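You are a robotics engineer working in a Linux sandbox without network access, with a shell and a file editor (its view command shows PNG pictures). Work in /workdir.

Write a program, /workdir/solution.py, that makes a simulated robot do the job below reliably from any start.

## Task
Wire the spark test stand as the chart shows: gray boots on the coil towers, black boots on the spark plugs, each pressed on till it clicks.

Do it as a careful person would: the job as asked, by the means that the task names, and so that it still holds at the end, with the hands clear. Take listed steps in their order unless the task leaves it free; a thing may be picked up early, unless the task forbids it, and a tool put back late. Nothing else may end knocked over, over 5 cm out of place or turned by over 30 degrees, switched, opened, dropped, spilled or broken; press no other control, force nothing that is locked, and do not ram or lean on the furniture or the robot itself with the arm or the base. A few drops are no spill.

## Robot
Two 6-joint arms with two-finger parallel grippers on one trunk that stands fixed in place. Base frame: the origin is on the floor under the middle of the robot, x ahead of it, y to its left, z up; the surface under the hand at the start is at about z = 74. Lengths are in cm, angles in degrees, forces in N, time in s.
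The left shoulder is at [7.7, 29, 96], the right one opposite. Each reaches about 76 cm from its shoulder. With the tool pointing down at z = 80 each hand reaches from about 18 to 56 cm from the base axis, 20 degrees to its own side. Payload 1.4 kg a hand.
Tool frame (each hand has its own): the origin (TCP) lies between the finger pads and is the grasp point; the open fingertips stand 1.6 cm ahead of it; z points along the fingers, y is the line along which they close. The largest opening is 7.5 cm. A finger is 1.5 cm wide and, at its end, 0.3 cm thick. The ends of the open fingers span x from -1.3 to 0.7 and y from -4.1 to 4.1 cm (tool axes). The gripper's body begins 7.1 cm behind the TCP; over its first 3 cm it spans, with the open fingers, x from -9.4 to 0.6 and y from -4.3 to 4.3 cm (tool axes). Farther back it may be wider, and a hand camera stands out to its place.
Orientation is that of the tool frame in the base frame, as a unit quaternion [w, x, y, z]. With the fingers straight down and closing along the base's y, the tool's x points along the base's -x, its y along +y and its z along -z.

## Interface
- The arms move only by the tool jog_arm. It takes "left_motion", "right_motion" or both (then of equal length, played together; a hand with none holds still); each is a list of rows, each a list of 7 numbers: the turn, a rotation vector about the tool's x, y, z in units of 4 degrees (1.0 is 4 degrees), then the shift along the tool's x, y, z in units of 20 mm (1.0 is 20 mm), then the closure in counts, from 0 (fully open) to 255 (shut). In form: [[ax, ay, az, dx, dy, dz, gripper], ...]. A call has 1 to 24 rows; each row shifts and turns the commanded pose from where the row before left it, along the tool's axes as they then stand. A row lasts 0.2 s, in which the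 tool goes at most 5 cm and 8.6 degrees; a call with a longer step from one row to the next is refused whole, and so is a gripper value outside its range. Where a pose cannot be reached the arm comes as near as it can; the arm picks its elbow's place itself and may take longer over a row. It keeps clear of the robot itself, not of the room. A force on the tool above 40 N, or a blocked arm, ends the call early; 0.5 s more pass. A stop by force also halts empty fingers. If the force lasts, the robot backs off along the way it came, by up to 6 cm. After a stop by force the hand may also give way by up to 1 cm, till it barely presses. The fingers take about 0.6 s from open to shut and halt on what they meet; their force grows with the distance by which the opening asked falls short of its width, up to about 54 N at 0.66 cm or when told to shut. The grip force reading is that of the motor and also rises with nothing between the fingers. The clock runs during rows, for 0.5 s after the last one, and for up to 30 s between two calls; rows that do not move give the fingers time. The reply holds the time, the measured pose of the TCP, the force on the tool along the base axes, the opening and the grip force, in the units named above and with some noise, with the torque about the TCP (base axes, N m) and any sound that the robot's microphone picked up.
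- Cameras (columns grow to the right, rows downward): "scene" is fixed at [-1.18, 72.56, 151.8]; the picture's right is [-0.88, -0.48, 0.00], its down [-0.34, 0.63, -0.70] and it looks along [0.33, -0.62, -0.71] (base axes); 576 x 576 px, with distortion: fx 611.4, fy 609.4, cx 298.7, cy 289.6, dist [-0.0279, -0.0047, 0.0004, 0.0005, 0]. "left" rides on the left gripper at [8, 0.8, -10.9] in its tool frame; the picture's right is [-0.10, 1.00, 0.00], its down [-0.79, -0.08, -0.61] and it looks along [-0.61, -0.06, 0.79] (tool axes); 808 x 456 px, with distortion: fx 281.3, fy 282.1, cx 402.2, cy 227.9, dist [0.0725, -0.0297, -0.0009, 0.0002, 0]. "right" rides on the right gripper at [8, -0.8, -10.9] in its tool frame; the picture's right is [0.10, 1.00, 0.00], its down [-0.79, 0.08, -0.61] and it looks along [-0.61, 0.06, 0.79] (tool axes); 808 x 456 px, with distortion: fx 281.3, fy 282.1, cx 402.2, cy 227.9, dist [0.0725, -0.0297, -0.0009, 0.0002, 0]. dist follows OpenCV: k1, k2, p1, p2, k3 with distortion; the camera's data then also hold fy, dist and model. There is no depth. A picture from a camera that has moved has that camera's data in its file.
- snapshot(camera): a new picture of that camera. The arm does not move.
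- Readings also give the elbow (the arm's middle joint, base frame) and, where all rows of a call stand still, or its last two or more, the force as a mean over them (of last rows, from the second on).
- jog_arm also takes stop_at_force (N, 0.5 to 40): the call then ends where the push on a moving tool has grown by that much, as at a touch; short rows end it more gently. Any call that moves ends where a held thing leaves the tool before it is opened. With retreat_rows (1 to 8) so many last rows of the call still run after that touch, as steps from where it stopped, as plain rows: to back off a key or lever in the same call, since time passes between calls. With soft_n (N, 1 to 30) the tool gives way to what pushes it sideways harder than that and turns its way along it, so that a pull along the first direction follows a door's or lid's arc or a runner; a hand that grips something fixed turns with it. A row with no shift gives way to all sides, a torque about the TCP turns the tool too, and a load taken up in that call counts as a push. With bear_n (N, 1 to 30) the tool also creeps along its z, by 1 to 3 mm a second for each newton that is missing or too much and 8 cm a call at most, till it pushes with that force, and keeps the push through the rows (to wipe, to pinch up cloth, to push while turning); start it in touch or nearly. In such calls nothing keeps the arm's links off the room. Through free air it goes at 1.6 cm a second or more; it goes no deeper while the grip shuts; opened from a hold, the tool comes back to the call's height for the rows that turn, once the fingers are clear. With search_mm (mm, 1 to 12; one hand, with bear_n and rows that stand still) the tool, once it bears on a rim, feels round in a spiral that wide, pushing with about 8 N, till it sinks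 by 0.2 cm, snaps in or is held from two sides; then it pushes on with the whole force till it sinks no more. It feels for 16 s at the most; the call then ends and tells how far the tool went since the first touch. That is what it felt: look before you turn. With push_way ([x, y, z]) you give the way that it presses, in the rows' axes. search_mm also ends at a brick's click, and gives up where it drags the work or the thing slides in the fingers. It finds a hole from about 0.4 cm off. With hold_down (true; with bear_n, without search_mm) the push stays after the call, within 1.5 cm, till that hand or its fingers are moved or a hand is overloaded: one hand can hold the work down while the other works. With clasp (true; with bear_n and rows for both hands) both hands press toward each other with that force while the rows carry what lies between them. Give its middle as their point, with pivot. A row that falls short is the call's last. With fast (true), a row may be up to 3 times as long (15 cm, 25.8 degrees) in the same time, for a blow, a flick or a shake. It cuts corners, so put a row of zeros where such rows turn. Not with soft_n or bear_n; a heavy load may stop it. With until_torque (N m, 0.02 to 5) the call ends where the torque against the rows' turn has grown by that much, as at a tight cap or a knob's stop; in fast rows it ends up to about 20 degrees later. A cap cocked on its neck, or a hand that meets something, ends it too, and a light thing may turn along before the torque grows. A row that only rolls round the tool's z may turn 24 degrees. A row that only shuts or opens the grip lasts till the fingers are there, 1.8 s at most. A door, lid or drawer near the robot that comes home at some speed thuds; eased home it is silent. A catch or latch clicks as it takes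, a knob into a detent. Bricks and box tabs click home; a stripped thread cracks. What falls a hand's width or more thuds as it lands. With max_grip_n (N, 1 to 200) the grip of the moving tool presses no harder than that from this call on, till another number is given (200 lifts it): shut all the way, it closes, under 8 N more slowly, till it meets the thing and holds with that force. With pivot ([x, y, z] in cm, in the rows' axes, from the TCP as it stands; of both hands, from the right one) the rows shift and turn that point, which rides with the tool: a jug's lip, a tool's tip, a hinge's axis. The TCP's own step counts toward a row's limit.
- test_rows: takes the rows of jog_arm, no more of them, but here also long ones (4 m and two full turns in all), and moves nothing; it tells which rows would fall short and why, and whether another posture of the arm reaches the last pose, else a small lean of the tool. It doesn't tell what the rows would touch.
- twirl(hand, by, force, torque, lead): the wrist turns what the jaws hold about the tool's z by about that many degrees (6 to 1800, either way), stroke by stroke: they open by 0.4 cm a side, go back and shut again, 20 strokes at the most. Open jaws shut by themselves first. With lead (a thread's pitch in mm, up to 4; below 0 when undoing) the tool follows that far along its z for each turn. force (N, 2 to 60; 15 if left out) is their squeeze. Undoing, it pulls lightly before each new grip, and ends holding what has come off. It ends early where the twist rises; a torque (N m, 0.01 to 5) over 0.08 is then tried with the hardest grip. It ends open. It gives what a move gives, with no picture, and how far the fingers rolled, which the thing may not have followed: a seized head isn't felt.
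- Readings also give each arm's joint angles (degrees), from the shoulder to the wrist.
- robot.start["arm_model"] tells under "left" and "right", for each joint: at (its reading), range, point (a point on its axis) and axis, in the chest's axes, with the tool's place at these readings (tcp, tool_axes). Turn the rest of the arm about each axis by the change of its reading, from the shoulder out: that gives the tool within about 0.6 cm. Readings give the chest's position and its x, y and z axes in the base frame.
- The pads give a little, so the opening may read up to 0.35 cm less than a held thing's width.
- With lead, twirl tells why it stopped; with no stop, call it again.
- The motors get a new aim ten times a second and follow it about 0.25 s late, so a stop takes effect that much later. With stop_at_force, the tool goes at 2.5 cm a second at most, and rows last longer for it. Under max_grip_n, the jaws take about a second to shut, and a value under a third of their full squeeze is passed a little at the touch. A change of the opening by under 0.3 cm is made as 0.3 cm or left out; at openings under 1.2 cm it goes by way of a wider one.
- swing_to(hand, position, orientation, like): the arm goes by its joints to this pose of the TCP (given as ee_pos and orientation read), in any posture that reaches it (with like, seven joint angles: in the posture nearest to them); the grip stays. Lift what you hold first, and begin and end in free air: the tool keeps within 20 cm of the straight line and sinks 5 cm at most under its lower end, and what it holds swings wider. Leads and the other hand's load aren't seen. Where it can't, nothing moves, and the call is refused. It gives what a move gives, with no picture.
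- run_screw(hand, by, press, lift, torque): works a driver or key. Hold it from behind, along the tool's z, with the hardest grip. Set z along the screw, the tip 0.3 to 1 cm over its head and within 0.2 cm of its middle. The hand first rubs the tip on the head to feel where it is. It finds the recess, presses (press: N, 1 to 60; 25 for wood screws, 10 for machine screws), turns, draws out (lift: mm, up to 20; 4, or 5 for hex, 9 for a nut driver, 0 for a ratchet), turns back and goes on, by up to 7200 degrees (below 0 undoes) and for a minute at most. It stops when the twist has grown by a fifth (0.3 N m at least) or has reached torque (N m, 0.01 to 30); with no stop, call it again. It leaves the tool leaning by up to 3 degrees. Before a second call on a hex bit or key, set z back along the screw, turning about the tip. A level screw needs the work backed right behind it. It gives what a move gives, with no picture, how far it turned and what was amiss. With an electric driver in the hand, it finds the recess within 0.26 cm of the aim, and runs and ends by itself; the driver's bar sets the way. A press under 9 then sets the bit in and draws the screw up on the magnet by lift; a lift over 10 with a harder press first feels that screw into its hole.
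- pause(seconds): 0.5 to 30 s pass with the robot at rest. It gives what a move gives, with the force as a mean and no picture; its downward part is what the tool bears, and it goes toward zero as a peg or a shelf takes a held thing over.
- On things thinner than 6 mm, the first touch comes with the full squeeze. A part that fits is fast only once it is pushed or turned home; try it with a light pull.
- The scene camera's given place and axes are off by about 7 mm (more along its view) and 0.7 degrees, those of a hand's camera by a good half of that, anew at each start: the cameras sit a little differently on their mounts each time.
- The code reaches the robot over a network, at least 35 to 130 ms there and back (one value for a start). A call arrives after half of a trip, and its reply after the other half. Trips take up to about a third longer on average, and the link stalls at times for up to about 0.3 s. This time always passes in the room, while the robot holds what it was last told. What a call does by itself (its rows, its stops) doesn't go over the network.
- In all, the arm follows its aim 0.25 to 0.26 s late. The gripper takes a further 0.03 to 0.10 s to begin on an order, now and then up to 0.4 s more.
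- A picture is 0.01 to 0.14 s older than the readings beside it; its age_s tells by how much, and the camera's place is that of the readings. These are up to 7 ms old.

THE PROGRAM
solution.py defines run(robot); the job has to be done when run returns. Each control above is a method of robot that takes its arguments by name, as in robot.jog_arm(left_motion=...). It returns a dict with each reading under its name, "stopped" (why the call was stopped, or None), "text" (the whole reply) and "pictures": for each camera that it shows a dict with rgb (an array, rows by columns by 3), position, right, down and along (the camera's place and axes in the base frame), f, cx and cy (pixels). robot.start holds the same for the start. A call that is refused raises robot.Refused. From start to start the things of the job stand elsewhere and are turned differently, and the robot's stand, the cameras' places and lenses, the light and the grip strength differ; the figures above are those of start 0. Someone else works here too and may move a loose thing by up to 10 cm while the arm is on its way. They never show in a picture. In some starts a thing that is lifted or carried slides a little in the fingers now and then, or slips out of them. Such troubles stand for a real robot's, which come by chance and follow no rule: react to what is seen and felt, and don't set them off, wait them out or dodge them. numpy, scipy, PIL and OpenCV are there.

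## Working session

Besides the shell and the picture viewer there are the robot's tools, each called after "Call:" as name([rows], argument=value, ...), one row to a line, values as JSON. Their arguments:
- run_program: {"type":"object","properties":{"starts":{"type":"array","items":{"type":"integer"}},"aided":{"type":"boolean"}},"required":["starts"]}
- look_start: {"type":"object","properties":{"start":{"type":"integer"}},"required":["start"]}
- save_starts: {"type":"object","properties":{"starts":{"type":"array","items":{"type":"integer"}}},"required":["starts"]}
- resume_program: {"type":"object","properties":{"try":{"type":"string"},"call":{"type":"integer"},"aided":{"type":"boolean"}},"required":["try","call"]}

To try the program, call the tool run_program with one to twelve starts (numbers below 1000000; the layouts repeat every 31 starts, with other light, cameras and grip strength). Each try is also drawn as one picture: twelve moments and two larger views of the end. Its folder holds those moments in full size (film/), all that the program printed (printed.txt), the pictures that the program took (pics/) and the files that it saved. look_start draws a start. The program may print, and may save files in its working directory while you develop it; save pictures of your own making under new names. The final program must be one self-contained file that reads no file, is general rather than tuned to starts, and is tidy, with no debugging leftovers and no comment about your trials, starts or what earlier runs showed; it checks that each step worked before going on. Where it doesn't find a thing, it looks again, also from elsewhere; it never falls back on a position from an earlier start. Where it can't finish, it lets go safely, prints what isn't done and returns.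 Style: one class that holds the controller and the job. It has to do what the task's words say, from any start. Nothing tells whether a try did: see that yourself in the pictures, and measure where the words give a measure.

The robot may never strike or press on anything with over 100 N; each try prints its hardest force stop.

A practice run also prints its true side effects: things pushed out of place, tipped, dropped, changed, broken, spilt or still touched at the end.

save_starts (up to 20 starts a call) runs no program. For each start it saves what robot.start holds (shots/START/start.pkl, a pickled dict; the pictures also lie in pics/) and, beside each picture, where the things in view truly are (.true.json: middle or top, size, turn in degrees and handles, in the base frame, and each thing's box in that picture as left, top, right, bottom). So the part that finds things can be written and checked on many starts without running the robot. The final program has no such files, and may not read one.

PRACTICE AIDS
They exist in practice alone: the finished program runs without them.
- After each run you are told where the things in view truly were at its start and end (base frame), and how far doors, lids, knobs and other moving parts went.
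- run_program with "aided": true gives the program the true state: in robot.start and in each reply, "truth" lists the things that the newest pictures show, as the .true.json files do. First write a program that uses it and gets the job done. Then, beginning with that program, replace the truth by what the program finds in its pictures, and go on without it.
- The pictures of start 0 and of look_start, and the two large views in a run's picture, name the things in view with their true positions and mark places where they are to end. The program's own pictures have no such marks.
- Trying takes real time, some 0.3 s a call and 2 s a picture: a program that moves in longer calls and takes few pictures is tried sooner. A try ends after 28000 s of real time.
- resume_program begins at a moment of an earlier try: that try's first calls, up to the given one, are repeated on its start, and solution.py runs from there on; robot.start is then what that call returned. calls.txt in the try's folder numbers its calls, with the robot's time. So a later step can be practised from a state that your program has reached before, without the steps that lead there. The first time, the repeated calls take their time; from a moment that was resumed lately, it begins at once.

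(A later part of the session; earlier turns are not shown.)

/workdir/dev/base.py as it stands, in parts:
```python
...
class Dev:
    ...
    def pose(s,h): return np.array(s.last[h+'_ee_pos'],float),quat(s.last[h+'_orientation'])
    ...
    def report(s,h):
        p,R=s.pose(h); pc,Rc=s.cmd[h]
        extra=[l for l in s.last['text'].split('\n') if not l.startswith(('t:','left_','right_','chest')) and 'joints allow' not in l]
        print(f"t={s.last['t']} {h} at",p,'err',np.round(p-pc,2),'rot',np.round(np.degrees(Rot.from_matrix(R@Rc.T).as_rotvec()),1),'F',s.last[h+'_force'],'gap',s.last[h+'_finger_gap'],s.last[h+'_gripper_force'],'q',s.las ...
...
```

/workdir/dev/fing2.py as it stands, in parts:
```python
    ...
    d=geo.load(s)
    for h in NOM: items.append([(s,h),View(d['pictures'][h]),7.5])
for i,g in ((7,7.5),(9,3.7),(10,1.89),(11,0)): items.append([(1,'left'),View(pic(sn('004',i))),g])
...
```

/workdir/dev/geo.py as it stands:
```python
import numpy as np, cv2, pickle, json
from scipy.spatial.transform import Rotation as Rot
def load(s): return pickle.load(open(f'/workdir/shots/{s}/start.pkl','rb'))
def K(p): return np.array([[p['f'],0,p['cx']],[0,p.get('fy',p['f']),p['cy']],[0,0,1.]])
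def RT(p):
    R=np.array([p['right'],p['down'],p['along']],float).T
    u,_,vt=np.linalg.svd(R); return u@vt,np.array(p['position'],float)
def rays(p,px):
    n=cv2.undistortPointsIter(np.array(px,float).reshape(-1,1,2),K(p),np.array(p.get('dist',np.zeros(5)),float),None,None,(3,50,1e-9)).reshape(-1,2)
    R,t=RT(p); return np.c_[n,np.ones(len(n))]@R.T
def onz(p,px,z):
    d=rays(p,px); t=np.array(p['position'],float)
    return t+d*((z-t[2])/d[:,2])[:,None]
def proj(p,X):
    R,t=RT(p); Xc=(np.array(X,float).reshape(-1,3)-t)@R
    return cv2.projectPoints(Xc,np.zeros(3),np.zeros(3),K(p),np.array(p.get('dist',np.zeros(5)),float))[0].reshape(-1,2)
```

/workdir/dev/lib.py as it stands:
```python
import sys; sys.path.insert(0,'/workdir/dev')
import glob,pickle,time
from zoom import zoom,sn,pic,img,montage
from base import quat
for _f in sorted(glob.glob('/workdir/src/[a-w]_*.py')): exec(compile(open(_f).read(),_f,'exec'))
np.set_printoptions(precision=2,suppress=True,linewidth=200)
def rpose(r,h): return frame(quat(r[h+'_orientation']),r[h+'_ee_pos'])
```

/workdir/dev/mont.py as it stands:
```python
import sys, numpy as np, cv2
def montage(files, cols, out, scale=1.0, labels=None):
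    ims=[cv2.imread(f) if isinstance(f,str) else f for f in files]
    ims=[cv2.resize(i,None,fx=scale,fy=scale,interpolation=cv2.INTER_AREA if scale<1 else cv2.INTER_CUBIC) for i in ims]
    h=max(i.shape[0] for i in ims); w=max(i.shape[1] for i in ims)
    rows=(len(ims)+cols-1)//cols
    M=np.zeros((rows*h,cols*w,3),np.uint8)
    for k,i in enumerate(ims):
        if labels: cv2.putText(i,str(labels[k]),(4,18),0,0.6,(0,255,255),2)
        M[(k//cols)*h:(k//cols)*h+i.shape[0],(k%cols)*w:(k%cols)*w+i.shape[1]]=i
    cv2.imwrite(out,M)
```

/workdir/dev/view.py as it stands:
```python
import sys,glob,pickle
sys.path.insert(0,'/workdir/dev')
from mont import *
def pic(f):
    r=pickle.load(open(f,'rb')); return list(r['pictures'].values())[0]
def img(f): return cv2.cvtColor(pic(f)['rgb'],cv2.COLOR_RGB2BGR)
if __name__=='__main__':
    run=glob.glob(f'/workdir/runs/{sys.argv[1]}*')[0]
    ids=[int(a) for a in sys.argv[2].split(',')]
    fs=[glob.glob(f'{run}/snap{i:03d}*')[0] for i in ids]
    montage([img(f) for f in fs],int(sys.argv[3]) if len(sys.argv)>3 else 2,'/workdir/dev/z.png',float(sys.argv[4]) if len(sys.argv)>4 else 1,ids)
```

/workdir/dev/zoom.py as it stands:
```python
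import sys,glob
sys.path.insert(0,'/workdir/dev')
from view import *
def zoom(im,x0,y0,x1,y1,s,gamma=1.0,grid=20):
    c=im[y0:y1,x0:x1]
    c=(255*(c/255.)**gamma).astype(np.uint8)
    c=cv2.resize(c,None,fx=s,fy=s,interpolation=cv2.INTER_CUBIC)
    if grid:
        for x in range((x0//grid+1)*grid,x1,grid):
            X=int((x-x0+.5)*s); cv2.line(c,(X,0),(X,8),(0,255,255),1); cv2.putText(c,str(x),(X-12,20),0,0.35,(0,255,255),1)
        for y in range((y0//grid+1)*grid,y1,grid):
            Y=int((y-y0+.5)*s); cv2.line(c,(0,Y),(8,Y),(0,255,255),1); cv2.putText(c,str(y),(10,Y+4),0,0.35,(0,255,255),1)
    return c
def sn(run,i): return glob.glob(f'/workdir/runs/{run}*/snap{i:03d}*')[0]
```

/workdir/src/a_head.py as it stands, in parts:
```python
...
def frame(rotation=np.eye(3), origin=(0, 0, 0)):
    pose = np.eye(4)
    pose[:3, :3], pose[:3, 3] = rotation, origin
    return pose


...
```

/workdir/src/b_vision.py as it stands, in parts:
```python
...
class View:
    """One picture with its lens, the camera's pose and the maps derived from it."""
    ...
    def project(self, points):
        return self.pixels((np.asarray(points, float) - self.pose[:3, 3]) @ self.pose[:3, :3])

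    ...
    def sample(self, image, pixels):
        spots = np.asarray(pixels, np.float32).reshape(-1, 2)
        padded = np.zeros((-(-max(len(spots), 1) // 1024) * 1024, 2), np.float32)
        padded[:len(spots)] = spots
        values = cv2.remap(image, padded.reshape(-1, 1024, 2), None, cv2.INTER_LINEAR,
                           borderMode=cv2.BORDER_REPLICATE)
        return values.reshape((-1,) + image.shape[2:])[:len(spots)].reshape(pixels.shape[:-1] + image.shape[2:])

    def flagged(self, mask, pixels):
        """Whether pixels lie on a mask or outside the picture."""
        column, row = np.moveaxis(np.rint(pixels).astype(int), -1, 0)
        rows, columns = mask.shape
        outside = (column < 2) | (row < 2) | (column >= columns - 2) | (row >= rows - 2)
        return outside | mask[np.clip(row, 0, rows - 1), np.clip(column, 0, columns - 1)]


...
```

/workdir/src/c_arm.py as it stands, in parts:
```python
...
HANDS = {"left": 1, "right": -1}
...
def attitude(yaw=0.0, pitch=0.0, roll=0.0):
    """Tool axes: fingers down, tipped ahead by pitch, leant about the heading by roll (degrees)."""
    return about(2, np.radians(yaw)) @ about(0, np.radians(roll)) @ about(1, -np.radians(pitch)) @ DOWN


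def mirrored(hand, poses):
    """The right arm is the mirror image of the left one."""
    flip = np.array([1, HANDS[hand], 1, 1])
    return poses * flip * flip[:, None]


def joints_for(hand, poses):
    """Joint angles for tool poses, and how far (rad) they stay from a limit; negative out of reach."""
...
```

Call:
resume_program(try="009_start1", call=72)

```text
start 1: the program ran to its end; ended at 84 s after 27 calls; force stops 0; side effects: none; picture: runs/010_start1/film.png
truly, at the start (base frame, cm): red ignition lead middle [38.1, 23.1, 74.5]; gray boot middle [34.6, 13.7, 75.0], turned 18.0 degrees; black boot middle [38.9, 12.6, 74.9], turned 98.0 degrees; red ignition lead middle [38.6, -36.0, 74.5]; gray boot middle [32.9, -28.1, 75.0], turned 51.0 degrees; black boot middle [36.5, -25.5, 74.9], turned 58.0 degrees; red ignition lead middle [47.1, 30.9, 74.5]; gray boot middle [42.9, 21.7, 75.0], turned 14.0 degrees; black boot middle [47.2, 20.3, 74.9], turned 95.0 degrees; red ignition lead middle [46.8, -44.2, 74.5]; gray boot middle [41.9, -35.4, 75.0], turned -168.0 degrees; black boot middle [46.0, -33.7, 74.9], turned 35.0 degrees; red ignition lead middle [63.7, 14.8, 75.0]; gray boot middle [58.9, 6.7, 75.1], turned 1.0 degrees; black boot middle [62.6, 4.2, 74.9], turned 17.0 degrees; red ignition lead middle [59.1, -28.8, 74.5]
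truly, at the end (base frame, cm): red ignition lead middle [34.9, 2.7, 82.1]; gray boot middle [40.8, 8.0, 77.8], turned 97.0 degrees; black boot middle [46.6, 0.0, 84.3], turned 96.0 degrees; red ignition lead middle [38.6, -36.0, 74.5]; gray boot middle [32.9, -28.1, 75.0], turned 51.0 degrees; black boot middle [36.5, -25.5, 74.9], turned 58.0 degrees; red ignition lead middle [47.1, 30.9, 74.5]; gray boot middle [42.9, 21.7, 75.0], turned 14.0 degrees; black boot middle [47.2, 20.3, 74.9], turned 95.0 degrees; red ignition lead middle [46.8, -44.2, 74.5]; gray boot middle [41.9, -35.4, 75.0], turned -168.0 degrees; black boot middle [46.0, -33.7, 74.9], turned 35.0 degrees; red ignition lead middle [63.7, 14.8, 75.0]; gray boot middle [58.9, 6.7, 75.1], turned 1.0 degrees; black boot middle [62.6, 4.2, 74.9], turned 17.0 degrees; red ignition lead middle [59.1, -28.8, 74.5]
rr [ 1.6  2.6 -0.5] [-9.19, -0.43, 6.72]
t=68.9 left at [46.29  0.37 85.53] err [-2.13  0.37 -0.39] rot [ 1.6  5.3 -1.3] F [-5.2, -1.1, 6.3] gap 1.64 52.7 q [39.6, 42.8, 0.0, 75.3, 40.1, 108.6, 35.6] None []
    47 6 rot err [ 1.4  1.8 -0.1] [-9.17, 0.96, 5.2]
t=70.1 left at [46.39  0.43 85.54] err [-2.8   0.41 -0.59] rot [ 1.8  6.5 -1.7] F [-12.3, 1.1, 5.0] gap 1.64 52.8 q [39.5, 43.0, 0.0, 75.0, 40.3, 108.5, 35.4] None []
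    47.3 8 rot err [ 1.6  1.8 -0.1] [-12.99, 0.44, 6.32]
t=71.3 left at [46.48  0.44 85.56] err [-3.7   0.4  -0.89] rot [ 1.8  8.9 -2.5] F [-10.0, -2.4, 8.7] gap 1.64 53.2 q [39.2, 43.5, 0.0, 73.8, 41.4, 108.0, 35.2] None []
    47.6 11 rot err [ 1.5  2.3 -0.2] [-15.19, 0.49, 6.82]
t=72.4 left at [46.66  0.51 85.6 ] err [-4.41  0.43 -1.2 ] rot [ 1.9 10.9 -3.3] F [-10.8, -3.1, 8.8] gap 1.64 53.1 q [39.0, 43.9, 0.0, 73.0, 41.9, 107.8, 35.0] None []
    47.8 14 rot err [ 1.5  2.6 -0.3] [-15.83, -0.75, 7.83]
t=73.6 left at [46.8   0.55 85.59] err [-5.14  0.43 -1.57] rot [ 2.  12.5 -3.8] F [-20.0, 0.6, 6.6] gap 1.64 52.8 q [38.9, 44.0, 0.0, 72.9, 41.8, 107.9, 35.0] None []
    48 17 rot err [ 1.4  2.5 -0.1] [-20.33, 0.63, 6.82]
t=74.8 left at [46.87  0.51 85.62] err [-5.73  0.33 -1.92] rot [ 2.1 14.2 -4.4] F [-18.3, -2.0, 8.2] gap 1.64 53.2 q [38.9, 44.0, 0.0, 72.9, 41.7, 107.9, 35.1] None []
    48 20 rot err [1.4 2.3 0. ] [-16.65, -2.31, 8.22]
t=75.9 left at [47.03  0.55 85.65] err [-6.53  0.28 -2.43] rot [ 2.2 16.5 -5.4] F [-24.6, 2.2, 4.9] gap 1.64 52.5 q [38.7, 44.3, 0.0, 72.3, 42.0, 107.9, 35.1] None []
    48.1 24 rot err [1.4 2.3 0.1] [-26.61, 3.36, 6.37]
t=77.1 left at [47.31  0.6  85.69] err [-7.18  0.23 -2.95] rot [ 2.3 18.3 -6.2] F [-22.8, -0.8, 5.1] gap 1.64 52.9 q [38.6, 44.3, 0.0, 72.3, 41.5, 108.1, 35.0] None []
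    48.2 28 rot err [1.3 1.9 0.4] [-23.55, -0.85, 5.38]
t=78.7 left at [46.73  0.37 85.61] err [-0.58 -0.23 -0.08] rot [-0.3  1.3 -0.1] F [-1.4, -2.5, 1.2] gap 1.64 53.3 q [38.9, 42.1, 0.0, 76.5, 38.0, 107.2, 35.3] None ['heard: snap']
t=79.7 left at [47.    0.52 85.58] err [-0.31 -0.08 -0.11] rot [-0.1  0.5  0.2] F [1.1, -3.6, 0.7] gap 3.15 0.0 q [38.8, 42.1, 0.0, 76.9, 37.2, 108.0, 35.2] None []
t=81.1 left at [44.4   0.67 90.73] err [0.09 0.07 0.04] rot [-0.  -0.   0.1] F [-0.1, 0.5, -1.4] gap 3.15 0.0 q [40.9, 34.5, 0.0, 77.6, 44.4, 109.2, 37.0] None []
t=83.7 left at [35.   20.12 95.13] err [0.   0.12 0.13] rot [ 0.3 -0.3  0.5] F [3.0, -1.6, 1.2] gap 3.15 0.1 q [18.4, -1.0, 0.0, 112.1, 49.1, 86.5, -10.5] None []
```

```bash
cd /workdir/dev; cut -c1-170 ../runs/010_start1/printed.txt | sed 's/err.*rot.* F / F /'; python3 view.py 010 0,1,2,3,4,5,6,7 2 1
```

```text
t=60.7 left at [43.62  0.24 85.41]  F [-2.7, 3.2, -1.0] gap 1.64 53.0 q [42.1, 37.5, 0.0, 84.9, 35.3, 110.0, 38.2] None []
    43.6 0 rot err [0.8 0.3 0.2] [-5.38, 4.57, -0.63]
t=61.9 left at [44.09  0.23 85.43]  F [-3.6, 3.3, -0.8] gap 1.64 53.3 q [41.7, 38.2, 0.0, 83.8, 35.6, 109.7, 37.8] None []
    44.2 0 rot err [0.6 0.3 0.3] [-5.38, 4.99, -0.54]
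t=63.0 left at [44.65  0.22 85.48]  F [-4.1, 2.6, 0.1] gap 1.64 52.8 q [41.3, 38.8, 0.0, 82.7, 35.5, 109.7, 37.1] None []
    44.7 1 rot err [ 0.7  0.1 -0. ] [-5.44, 4.62, -0.13]
t=64.2 left at [44.93  0.25 85.52]  F [-6.8, 3.1, 2.6] gap 1.64 52.9 q [40.9, 39.5, 0.0, 81.2, 36.6, 109.4, 36.6] None []
    45.2 2 rot err [ 0.9  0.5 -0.1] [-7.82, 4.29, 1.72]
t=65.4 left at [45.1   0.3  85.57]  F [-6.4, 1.9, 4.0] gap 1.64 53.2 q [40.6, 40.1, 0.0, 79.9, 37.8, 108.8, 36.3] None []
    45.7 2 rot err [ 0.9  1.3 -0.3] [-7.41, 2.45, 4.05]
t=66.6 left at [45.28  0.4  85.56]  F [-9.6, 2.5, 6.9] gap 1.64 53.2 q [40.3, 40.8, 0.0, 78.7, 38.7, 108.4, 35.8] None []
    46.2 3 rot err [ 1.1  1.8 -0.5] [-11.68, 3.18, 6.49]
t=67.7 left at [45.47  0.41 85.55]  F [-8.3, -0.6, 6.1] gap 1.64 52.9 q [40.0, 41.9, 0.0, 76.6, 40.6, 108.1, 35.6] None []
    46.6 4 rot err [ 1.6  2.6 -0.5] [-9.19, -0.43, 6.72]
t=68.9 left at [46.29  0.37 85.53]  F [-5.2, -1.1, 6.3] gap 1.64 52.7 q [39.6, 42.8, 0.0, 75.3, 40.1, 108.6, 35.6] None []
    47 6 rot err [ 1.4  1.8 -0.1] [-9.17, 0.96, 5.2]
t=70.1 left at [46.39  0.43 85.54]  F [-12.3, 1.1, 5.0] gap 1.64 52.8 q [39.5, 43.0, 0.0, 75.0, 40.3, 108.5, 35.4] None []
    47.3 8 rot err [ 1.6  1.8 -0.1] [-12.99, 0.44, 6.32]
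t=71.3 left at [46.48  0.44 85.56]  F [-10.0, -2.4, 8.7] gap 1.64 53.2 q [39.2, 43.5, 0.0, 73.8, 41.4, 108.0, 35.2] None []
    47.6 11 rot err [ 1.5  2.3 -0.2] [-15.19, 0.49, 6.82]
t=72.4 left at [46.66  0.51 85.6 ]  F [-10.8, -3.1, 8.8] gap 1.64 53.1 q [39.0, 43.9, 0.0, 73.0, 41.9, 107.8, 35.0] None []
    47.8 14 rot err [ 1.5  2.6 -0.3] [-15.83, -0.75, 7.83]
t=73.6 left at [46.8   0.55 85.59]  F [-20.0, 0.6, 6.6] gap 1.64 52.8 q [38.9, 44.0, 0.0, 72.9, 41.8, 107.9, 35.0] None []
    48 17 rot err [ 1.4  2.5 -0.1] [-20.33, 0.63, 6.82]
t=74.8 left at [46.87  0.51 85.62]  F [-18.3, -2.0, 8.2] gap 1.64 53.2 q [38.9, 44.0, 0.0, 72.9, 41.7, 107.9, 35.1] None []
    48 20 rot err [1.4 2.3 0. ] [-16.65, -2.31, 8.22]
t=75.9 left at [47.03  0.55 85.65]  F [-24.6, 2.2, 4.9] gap 1.64 52.5 q [38.7, 44.3, 0.0, 72.3, 42.0, 107.9, 35.1] None []
    48.1 24 rot err [1.4 2.3 0.1] [-26.61, 3.36, 6.37]
t=77.1 left at [47.31  0.6  85.69]  F [-22.8, -0.8, 5.1] gap 1.64 52.9 q [38.6, 44.3, 0.0, 72.3, 41.5, 108.1, 35.0] None []
    48.2 28 rot err [1.3 1.9 0.4] [-23.55, -0.85, 5.38]
t=78.7 left at [46.73  0.37 85.61]  F [-1.4, -2.5, 1.2] gap 1.64 53.3 q [38.9, 42.1, 0.0, 76.5, 38.0, 107.2, 35.3] None ['hear
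t=79.7 left at [47.    0.52 85.58]  F [1.1, -3.6, 0.7] gap 3.15 0.0 q [38.8, 42.1, 0.0, 76.9, 37.2, 108.0, 35.2] None []
t=81.1 left at [44.4   0.67 90.73]  F [-0.1, 0.5, -1.4] gap 3.15 0.0 q [40.9, 34.5, 0.0, 77.6, 44.4, 109.2, 37.0] None []
t=83.7 left at [35.   20.12 95.13]  F [3.0, -1.6, 1.2] gap 3.15 0.1 q [18.4, -1.0, 0.0, 112.1, 49.1, 86.5, -10.5] None []
```

View /workdir/dev/z.png

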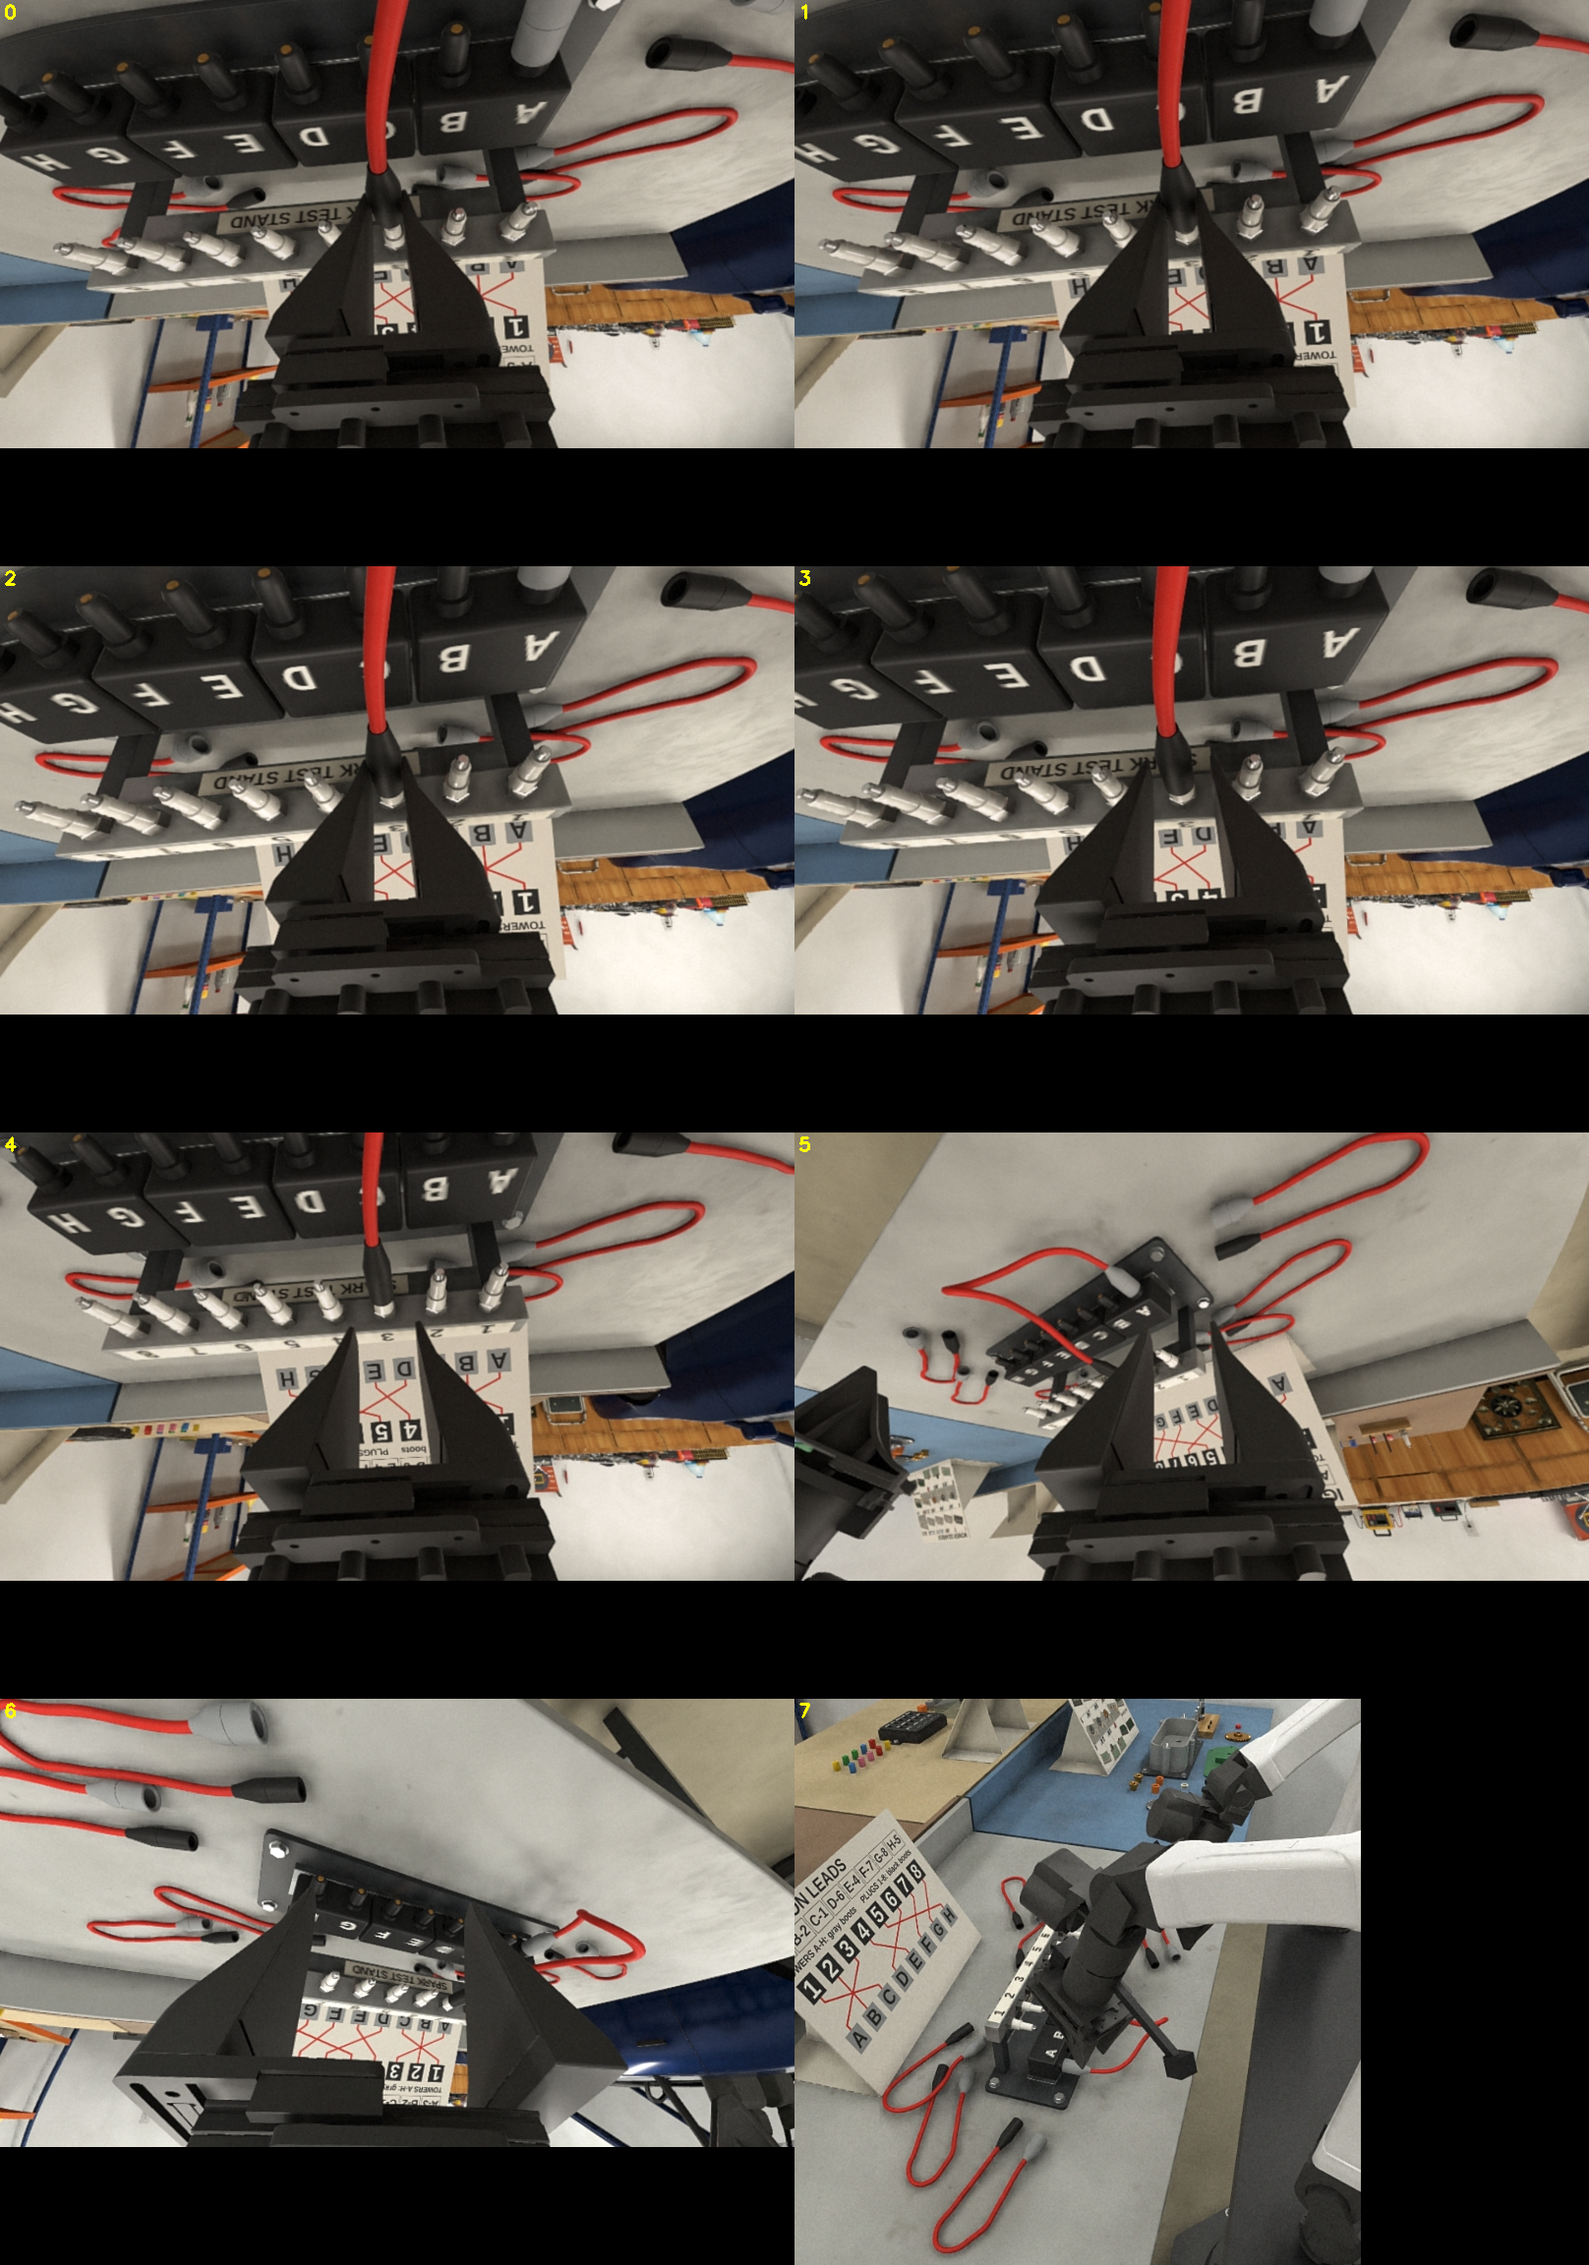

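```bash
cd /workdir/dev; cat > t4.py <<'E'
from lib import *
import geo
ims=[];lab=[]
for s in range(int(sys.argv[1]),int(sys.argv[2])):
    d=geo.load(s)
    xs,ys=np.meshgrid(np.arange(80,12,-1/5.),np.arange(62,-62,-1/5.),indexing='ij'); P=np.dstack([xs,ys,74.5+0*xs])
    v=View(d['pictures']['scene']); u=v.project(P); out=v.sample(v.colour,u); out[v.flagged(v.hidden,u)]=0
    im=np.ascontiguousarray(out[...,::-1].astype(np.uint8))
    for x in range(20,80,10): cv2.putText(im,str(x),(2,int((80-x)*5)+4),0,.4,(0,255,255),1)
    for y in range(-60,61,20): cv2.putText(im,str(y),(int((62-y)*5)-8,335),0,.4,(0,255,255),1)
    ims.append(im);lab.append(s)
montage(ims,3,'/workdir/dev/z.png',1,lab)
E
python3 t4.py 0 15
```

```text
(no output)
```

View /workdir/dev/z.png

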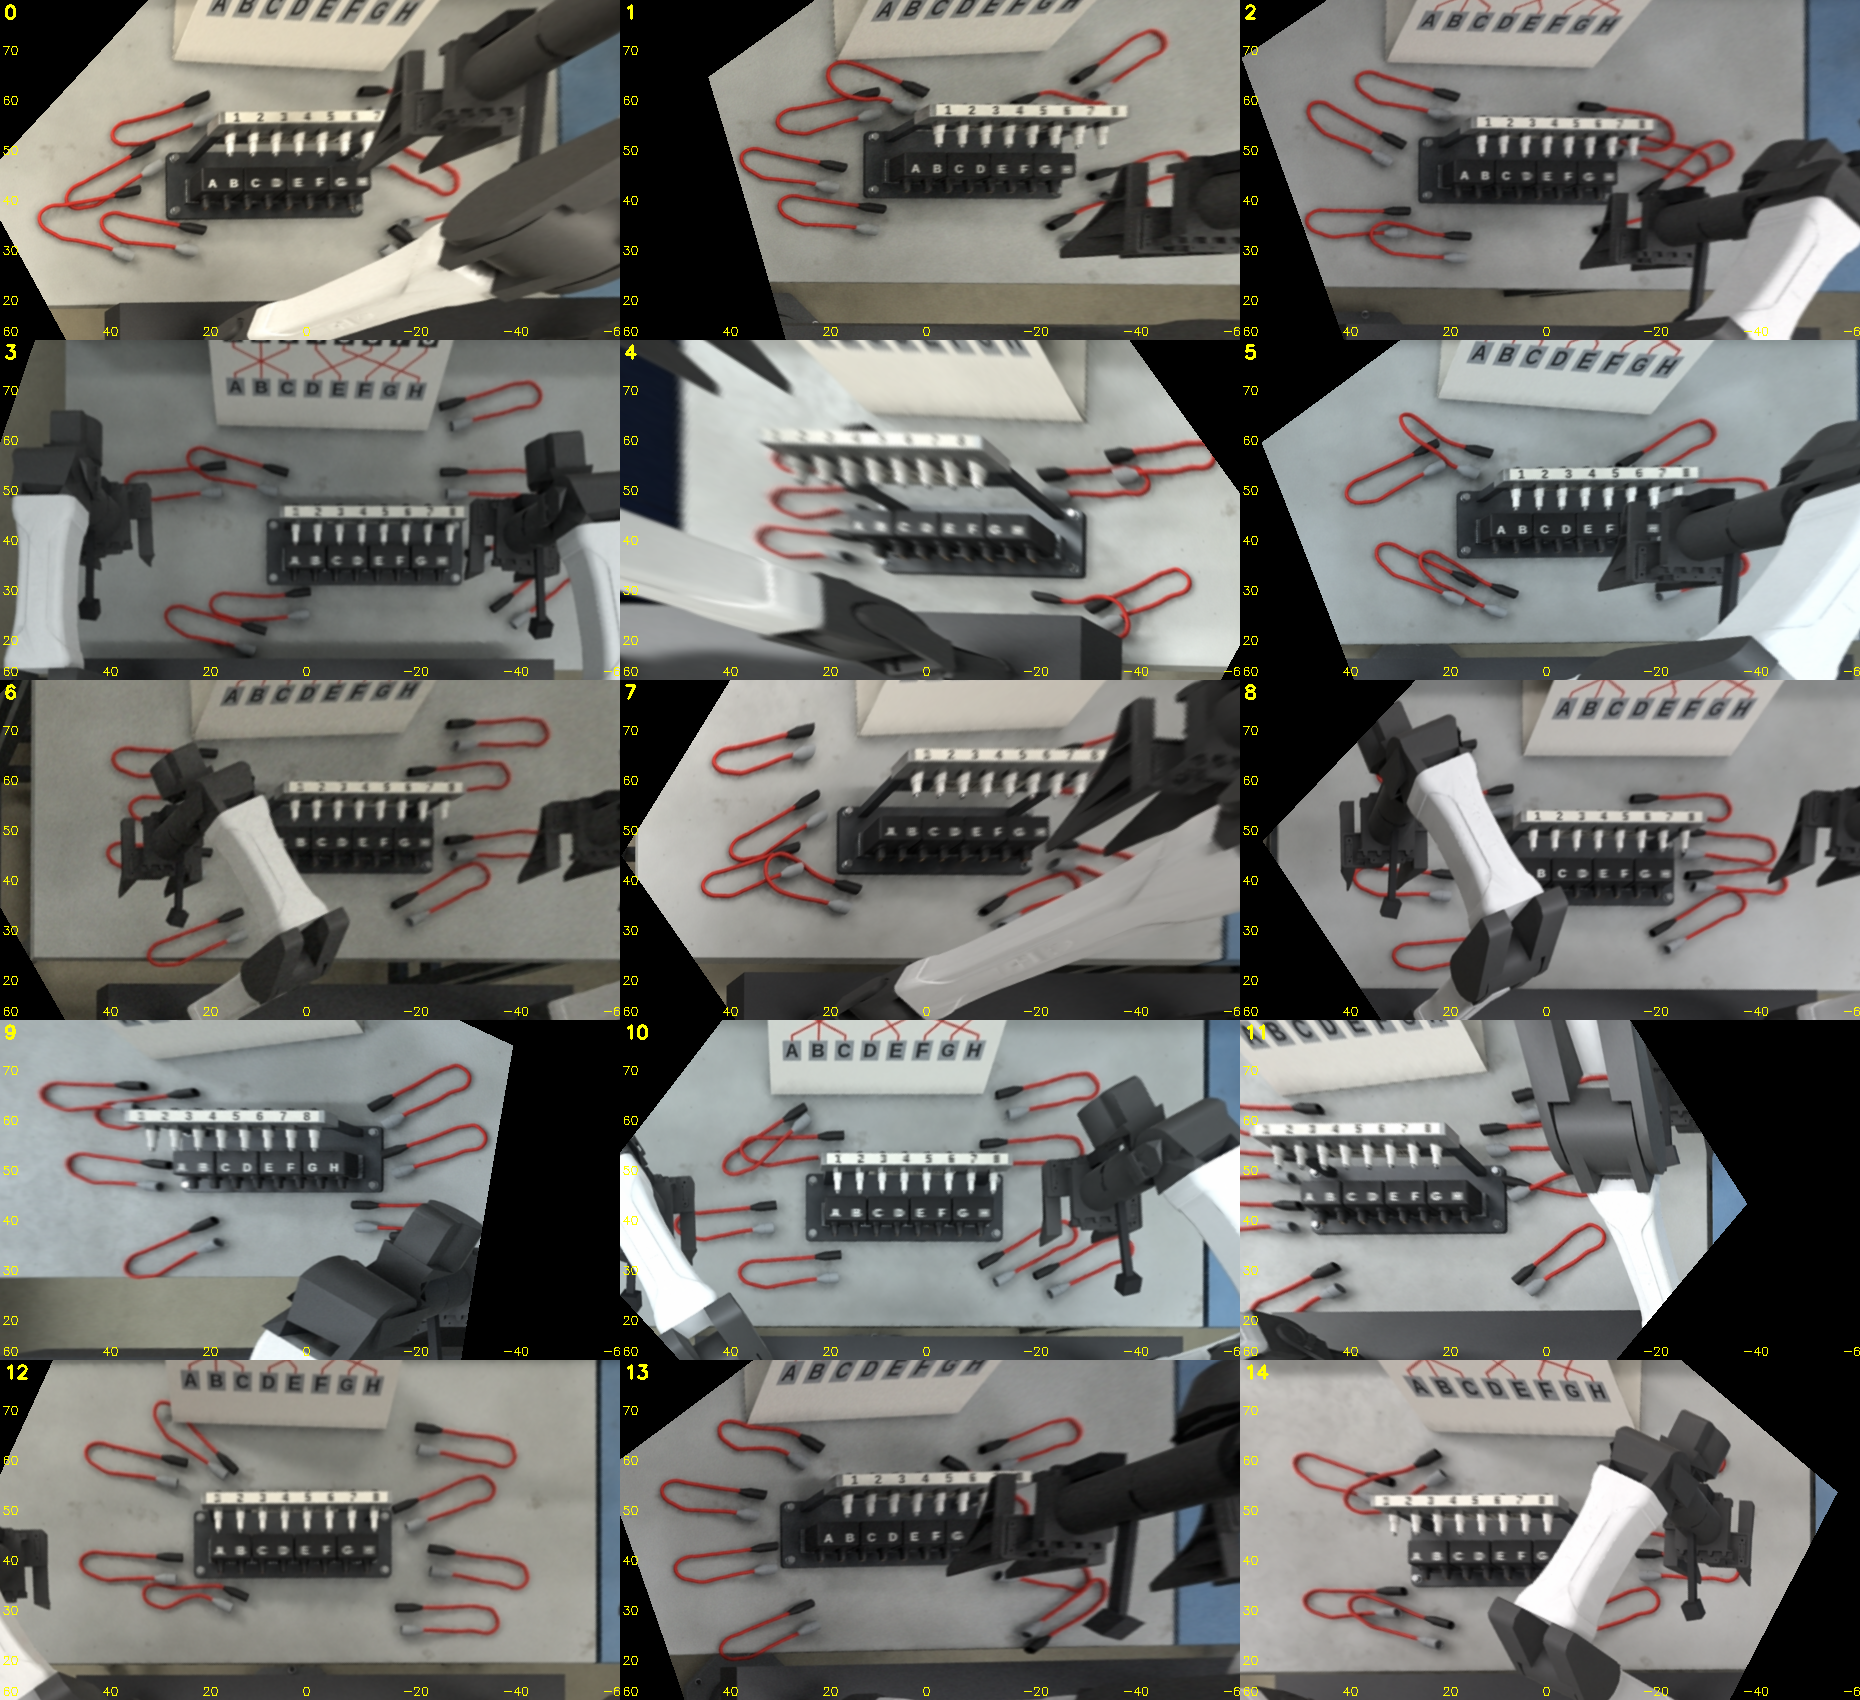

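```bash
cd /workdir; df -h /workdir | tail -1; ls runs/010_start1/pics | head -4; cat runs/010_start1/pics/$(ls runs/010_start1/pics | head -1) | head -c 900; cat > dev/e8.py <<'E'
def both(d,T,grip):
    rows={h:d.rows(h,mirrored(h,T)[:3,3],mirrored(h,T)[:3,:3],4.5,8,grip) for h in HANDS}
    n=max(len(r) for r in rows.values())+1
    for h in rows: rows[h]+=[[0,0,0,0,0,0,grip]]*(n-len(rows[h]))
    d.last=d.r.jog_arm(left_motion=rows['left'],right_motion=rows['right'])
    for h in HANDS:
        d.report(h)
        if d.last['stopped'] or 'out of reach' in d.last['text']: d.cmd[h]=d.pose(h)
    for h in HANDS:
        r=d.r.snapshot(camera=h); p=dict(r['pictures'][h]); p['rgb']=cv2.imencode('.png',p['rgb'])[1]
        LOG.append((h,p,{k:v for k,v in d.last.items() if k!='pictures'}))
LOG=[]
def run(robot):
    d=Dev(robot); t=time.time()
    for p,a,g in [((25,15,96),(0,15),255),((25,30,96),(-10,-5),140),((42,42,95),(-90,5),255),((51,36,92),(-65,20),255),((32,26,88),(-60,30),140),((24,13,90),(0,30,-25),190)]:
        both(d,frame(attitude(*a),p),g)
    pickle.dump(LOG,open('survey.pkl','wb'))
    import sys; print('real',t,time.time(),os.cpu_count())
E
cat src/a_head.py src/c_arm.py dev/base.py dev/e8.py > solution.py; cd dev; python3 - <<'E'
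from lib import *
for p,a,g in [((25,15,96),(0,15),255),((25,30,96),(-10,-5),140),((42,42,95),(-90,5),255),((51,36,92),(-65,20),255),((32,26,88),(-60,30),140),((24,13,90),(0,30,-25),190)]:
    q,r=joints_for('left',frame(attitude(*a),p)); print(np.degrees(q),np.degrees(r), attitude(*a)[:,2])
E
```

```text
/dev/vda        252G  1.8G   80G   3% /
090_left.json
090_left.png
097_left.json
097_left.png
{"position": [32.2, 0.86, 90.97], "right": [0.0838, 0.9945, 0.0622], "down": [0.3753, -0.0893, 0.9226], "along": [0.9231, -0.0541, -0.3807], "f": 281.3, "cx": 402.2, "cy": 227.9, "fy": 282.1, "dist": [0.0725, -0.0297, -0.0009, 0.0002, 0], "model": "radial", "age_s": 0.026}[ 38.34  -9.84 117.17  60.8   99.24  37.38] 27.203604927097736 [ 0.26  0.   -0.97]
[  2.35  -3.56 113.71  74.81  90.66  -7.62] 13.190249824945314 [-0.09  0.02 -1.  ]
[ -14.1    22.44   83.72   75.05   85.15 -104.16] 12.94747627378855 [ 0.   -0.09 -1.  ]
[ -9.46  40.16  62.87  71.4   70.76 -73.51] 16.604047481512946 [ 0.14 -0.31 -0.94]
[  0.29  -7.06 135.4   35.42  64.42 -56.01] 39.599928898577716 [ 0.25 -0.43 -0.87]
[ 36.45 -31.55 152.95  20.32  90.15  43.19] 22.049888546471752 [ 0.5  -0.37 -0.78]
```

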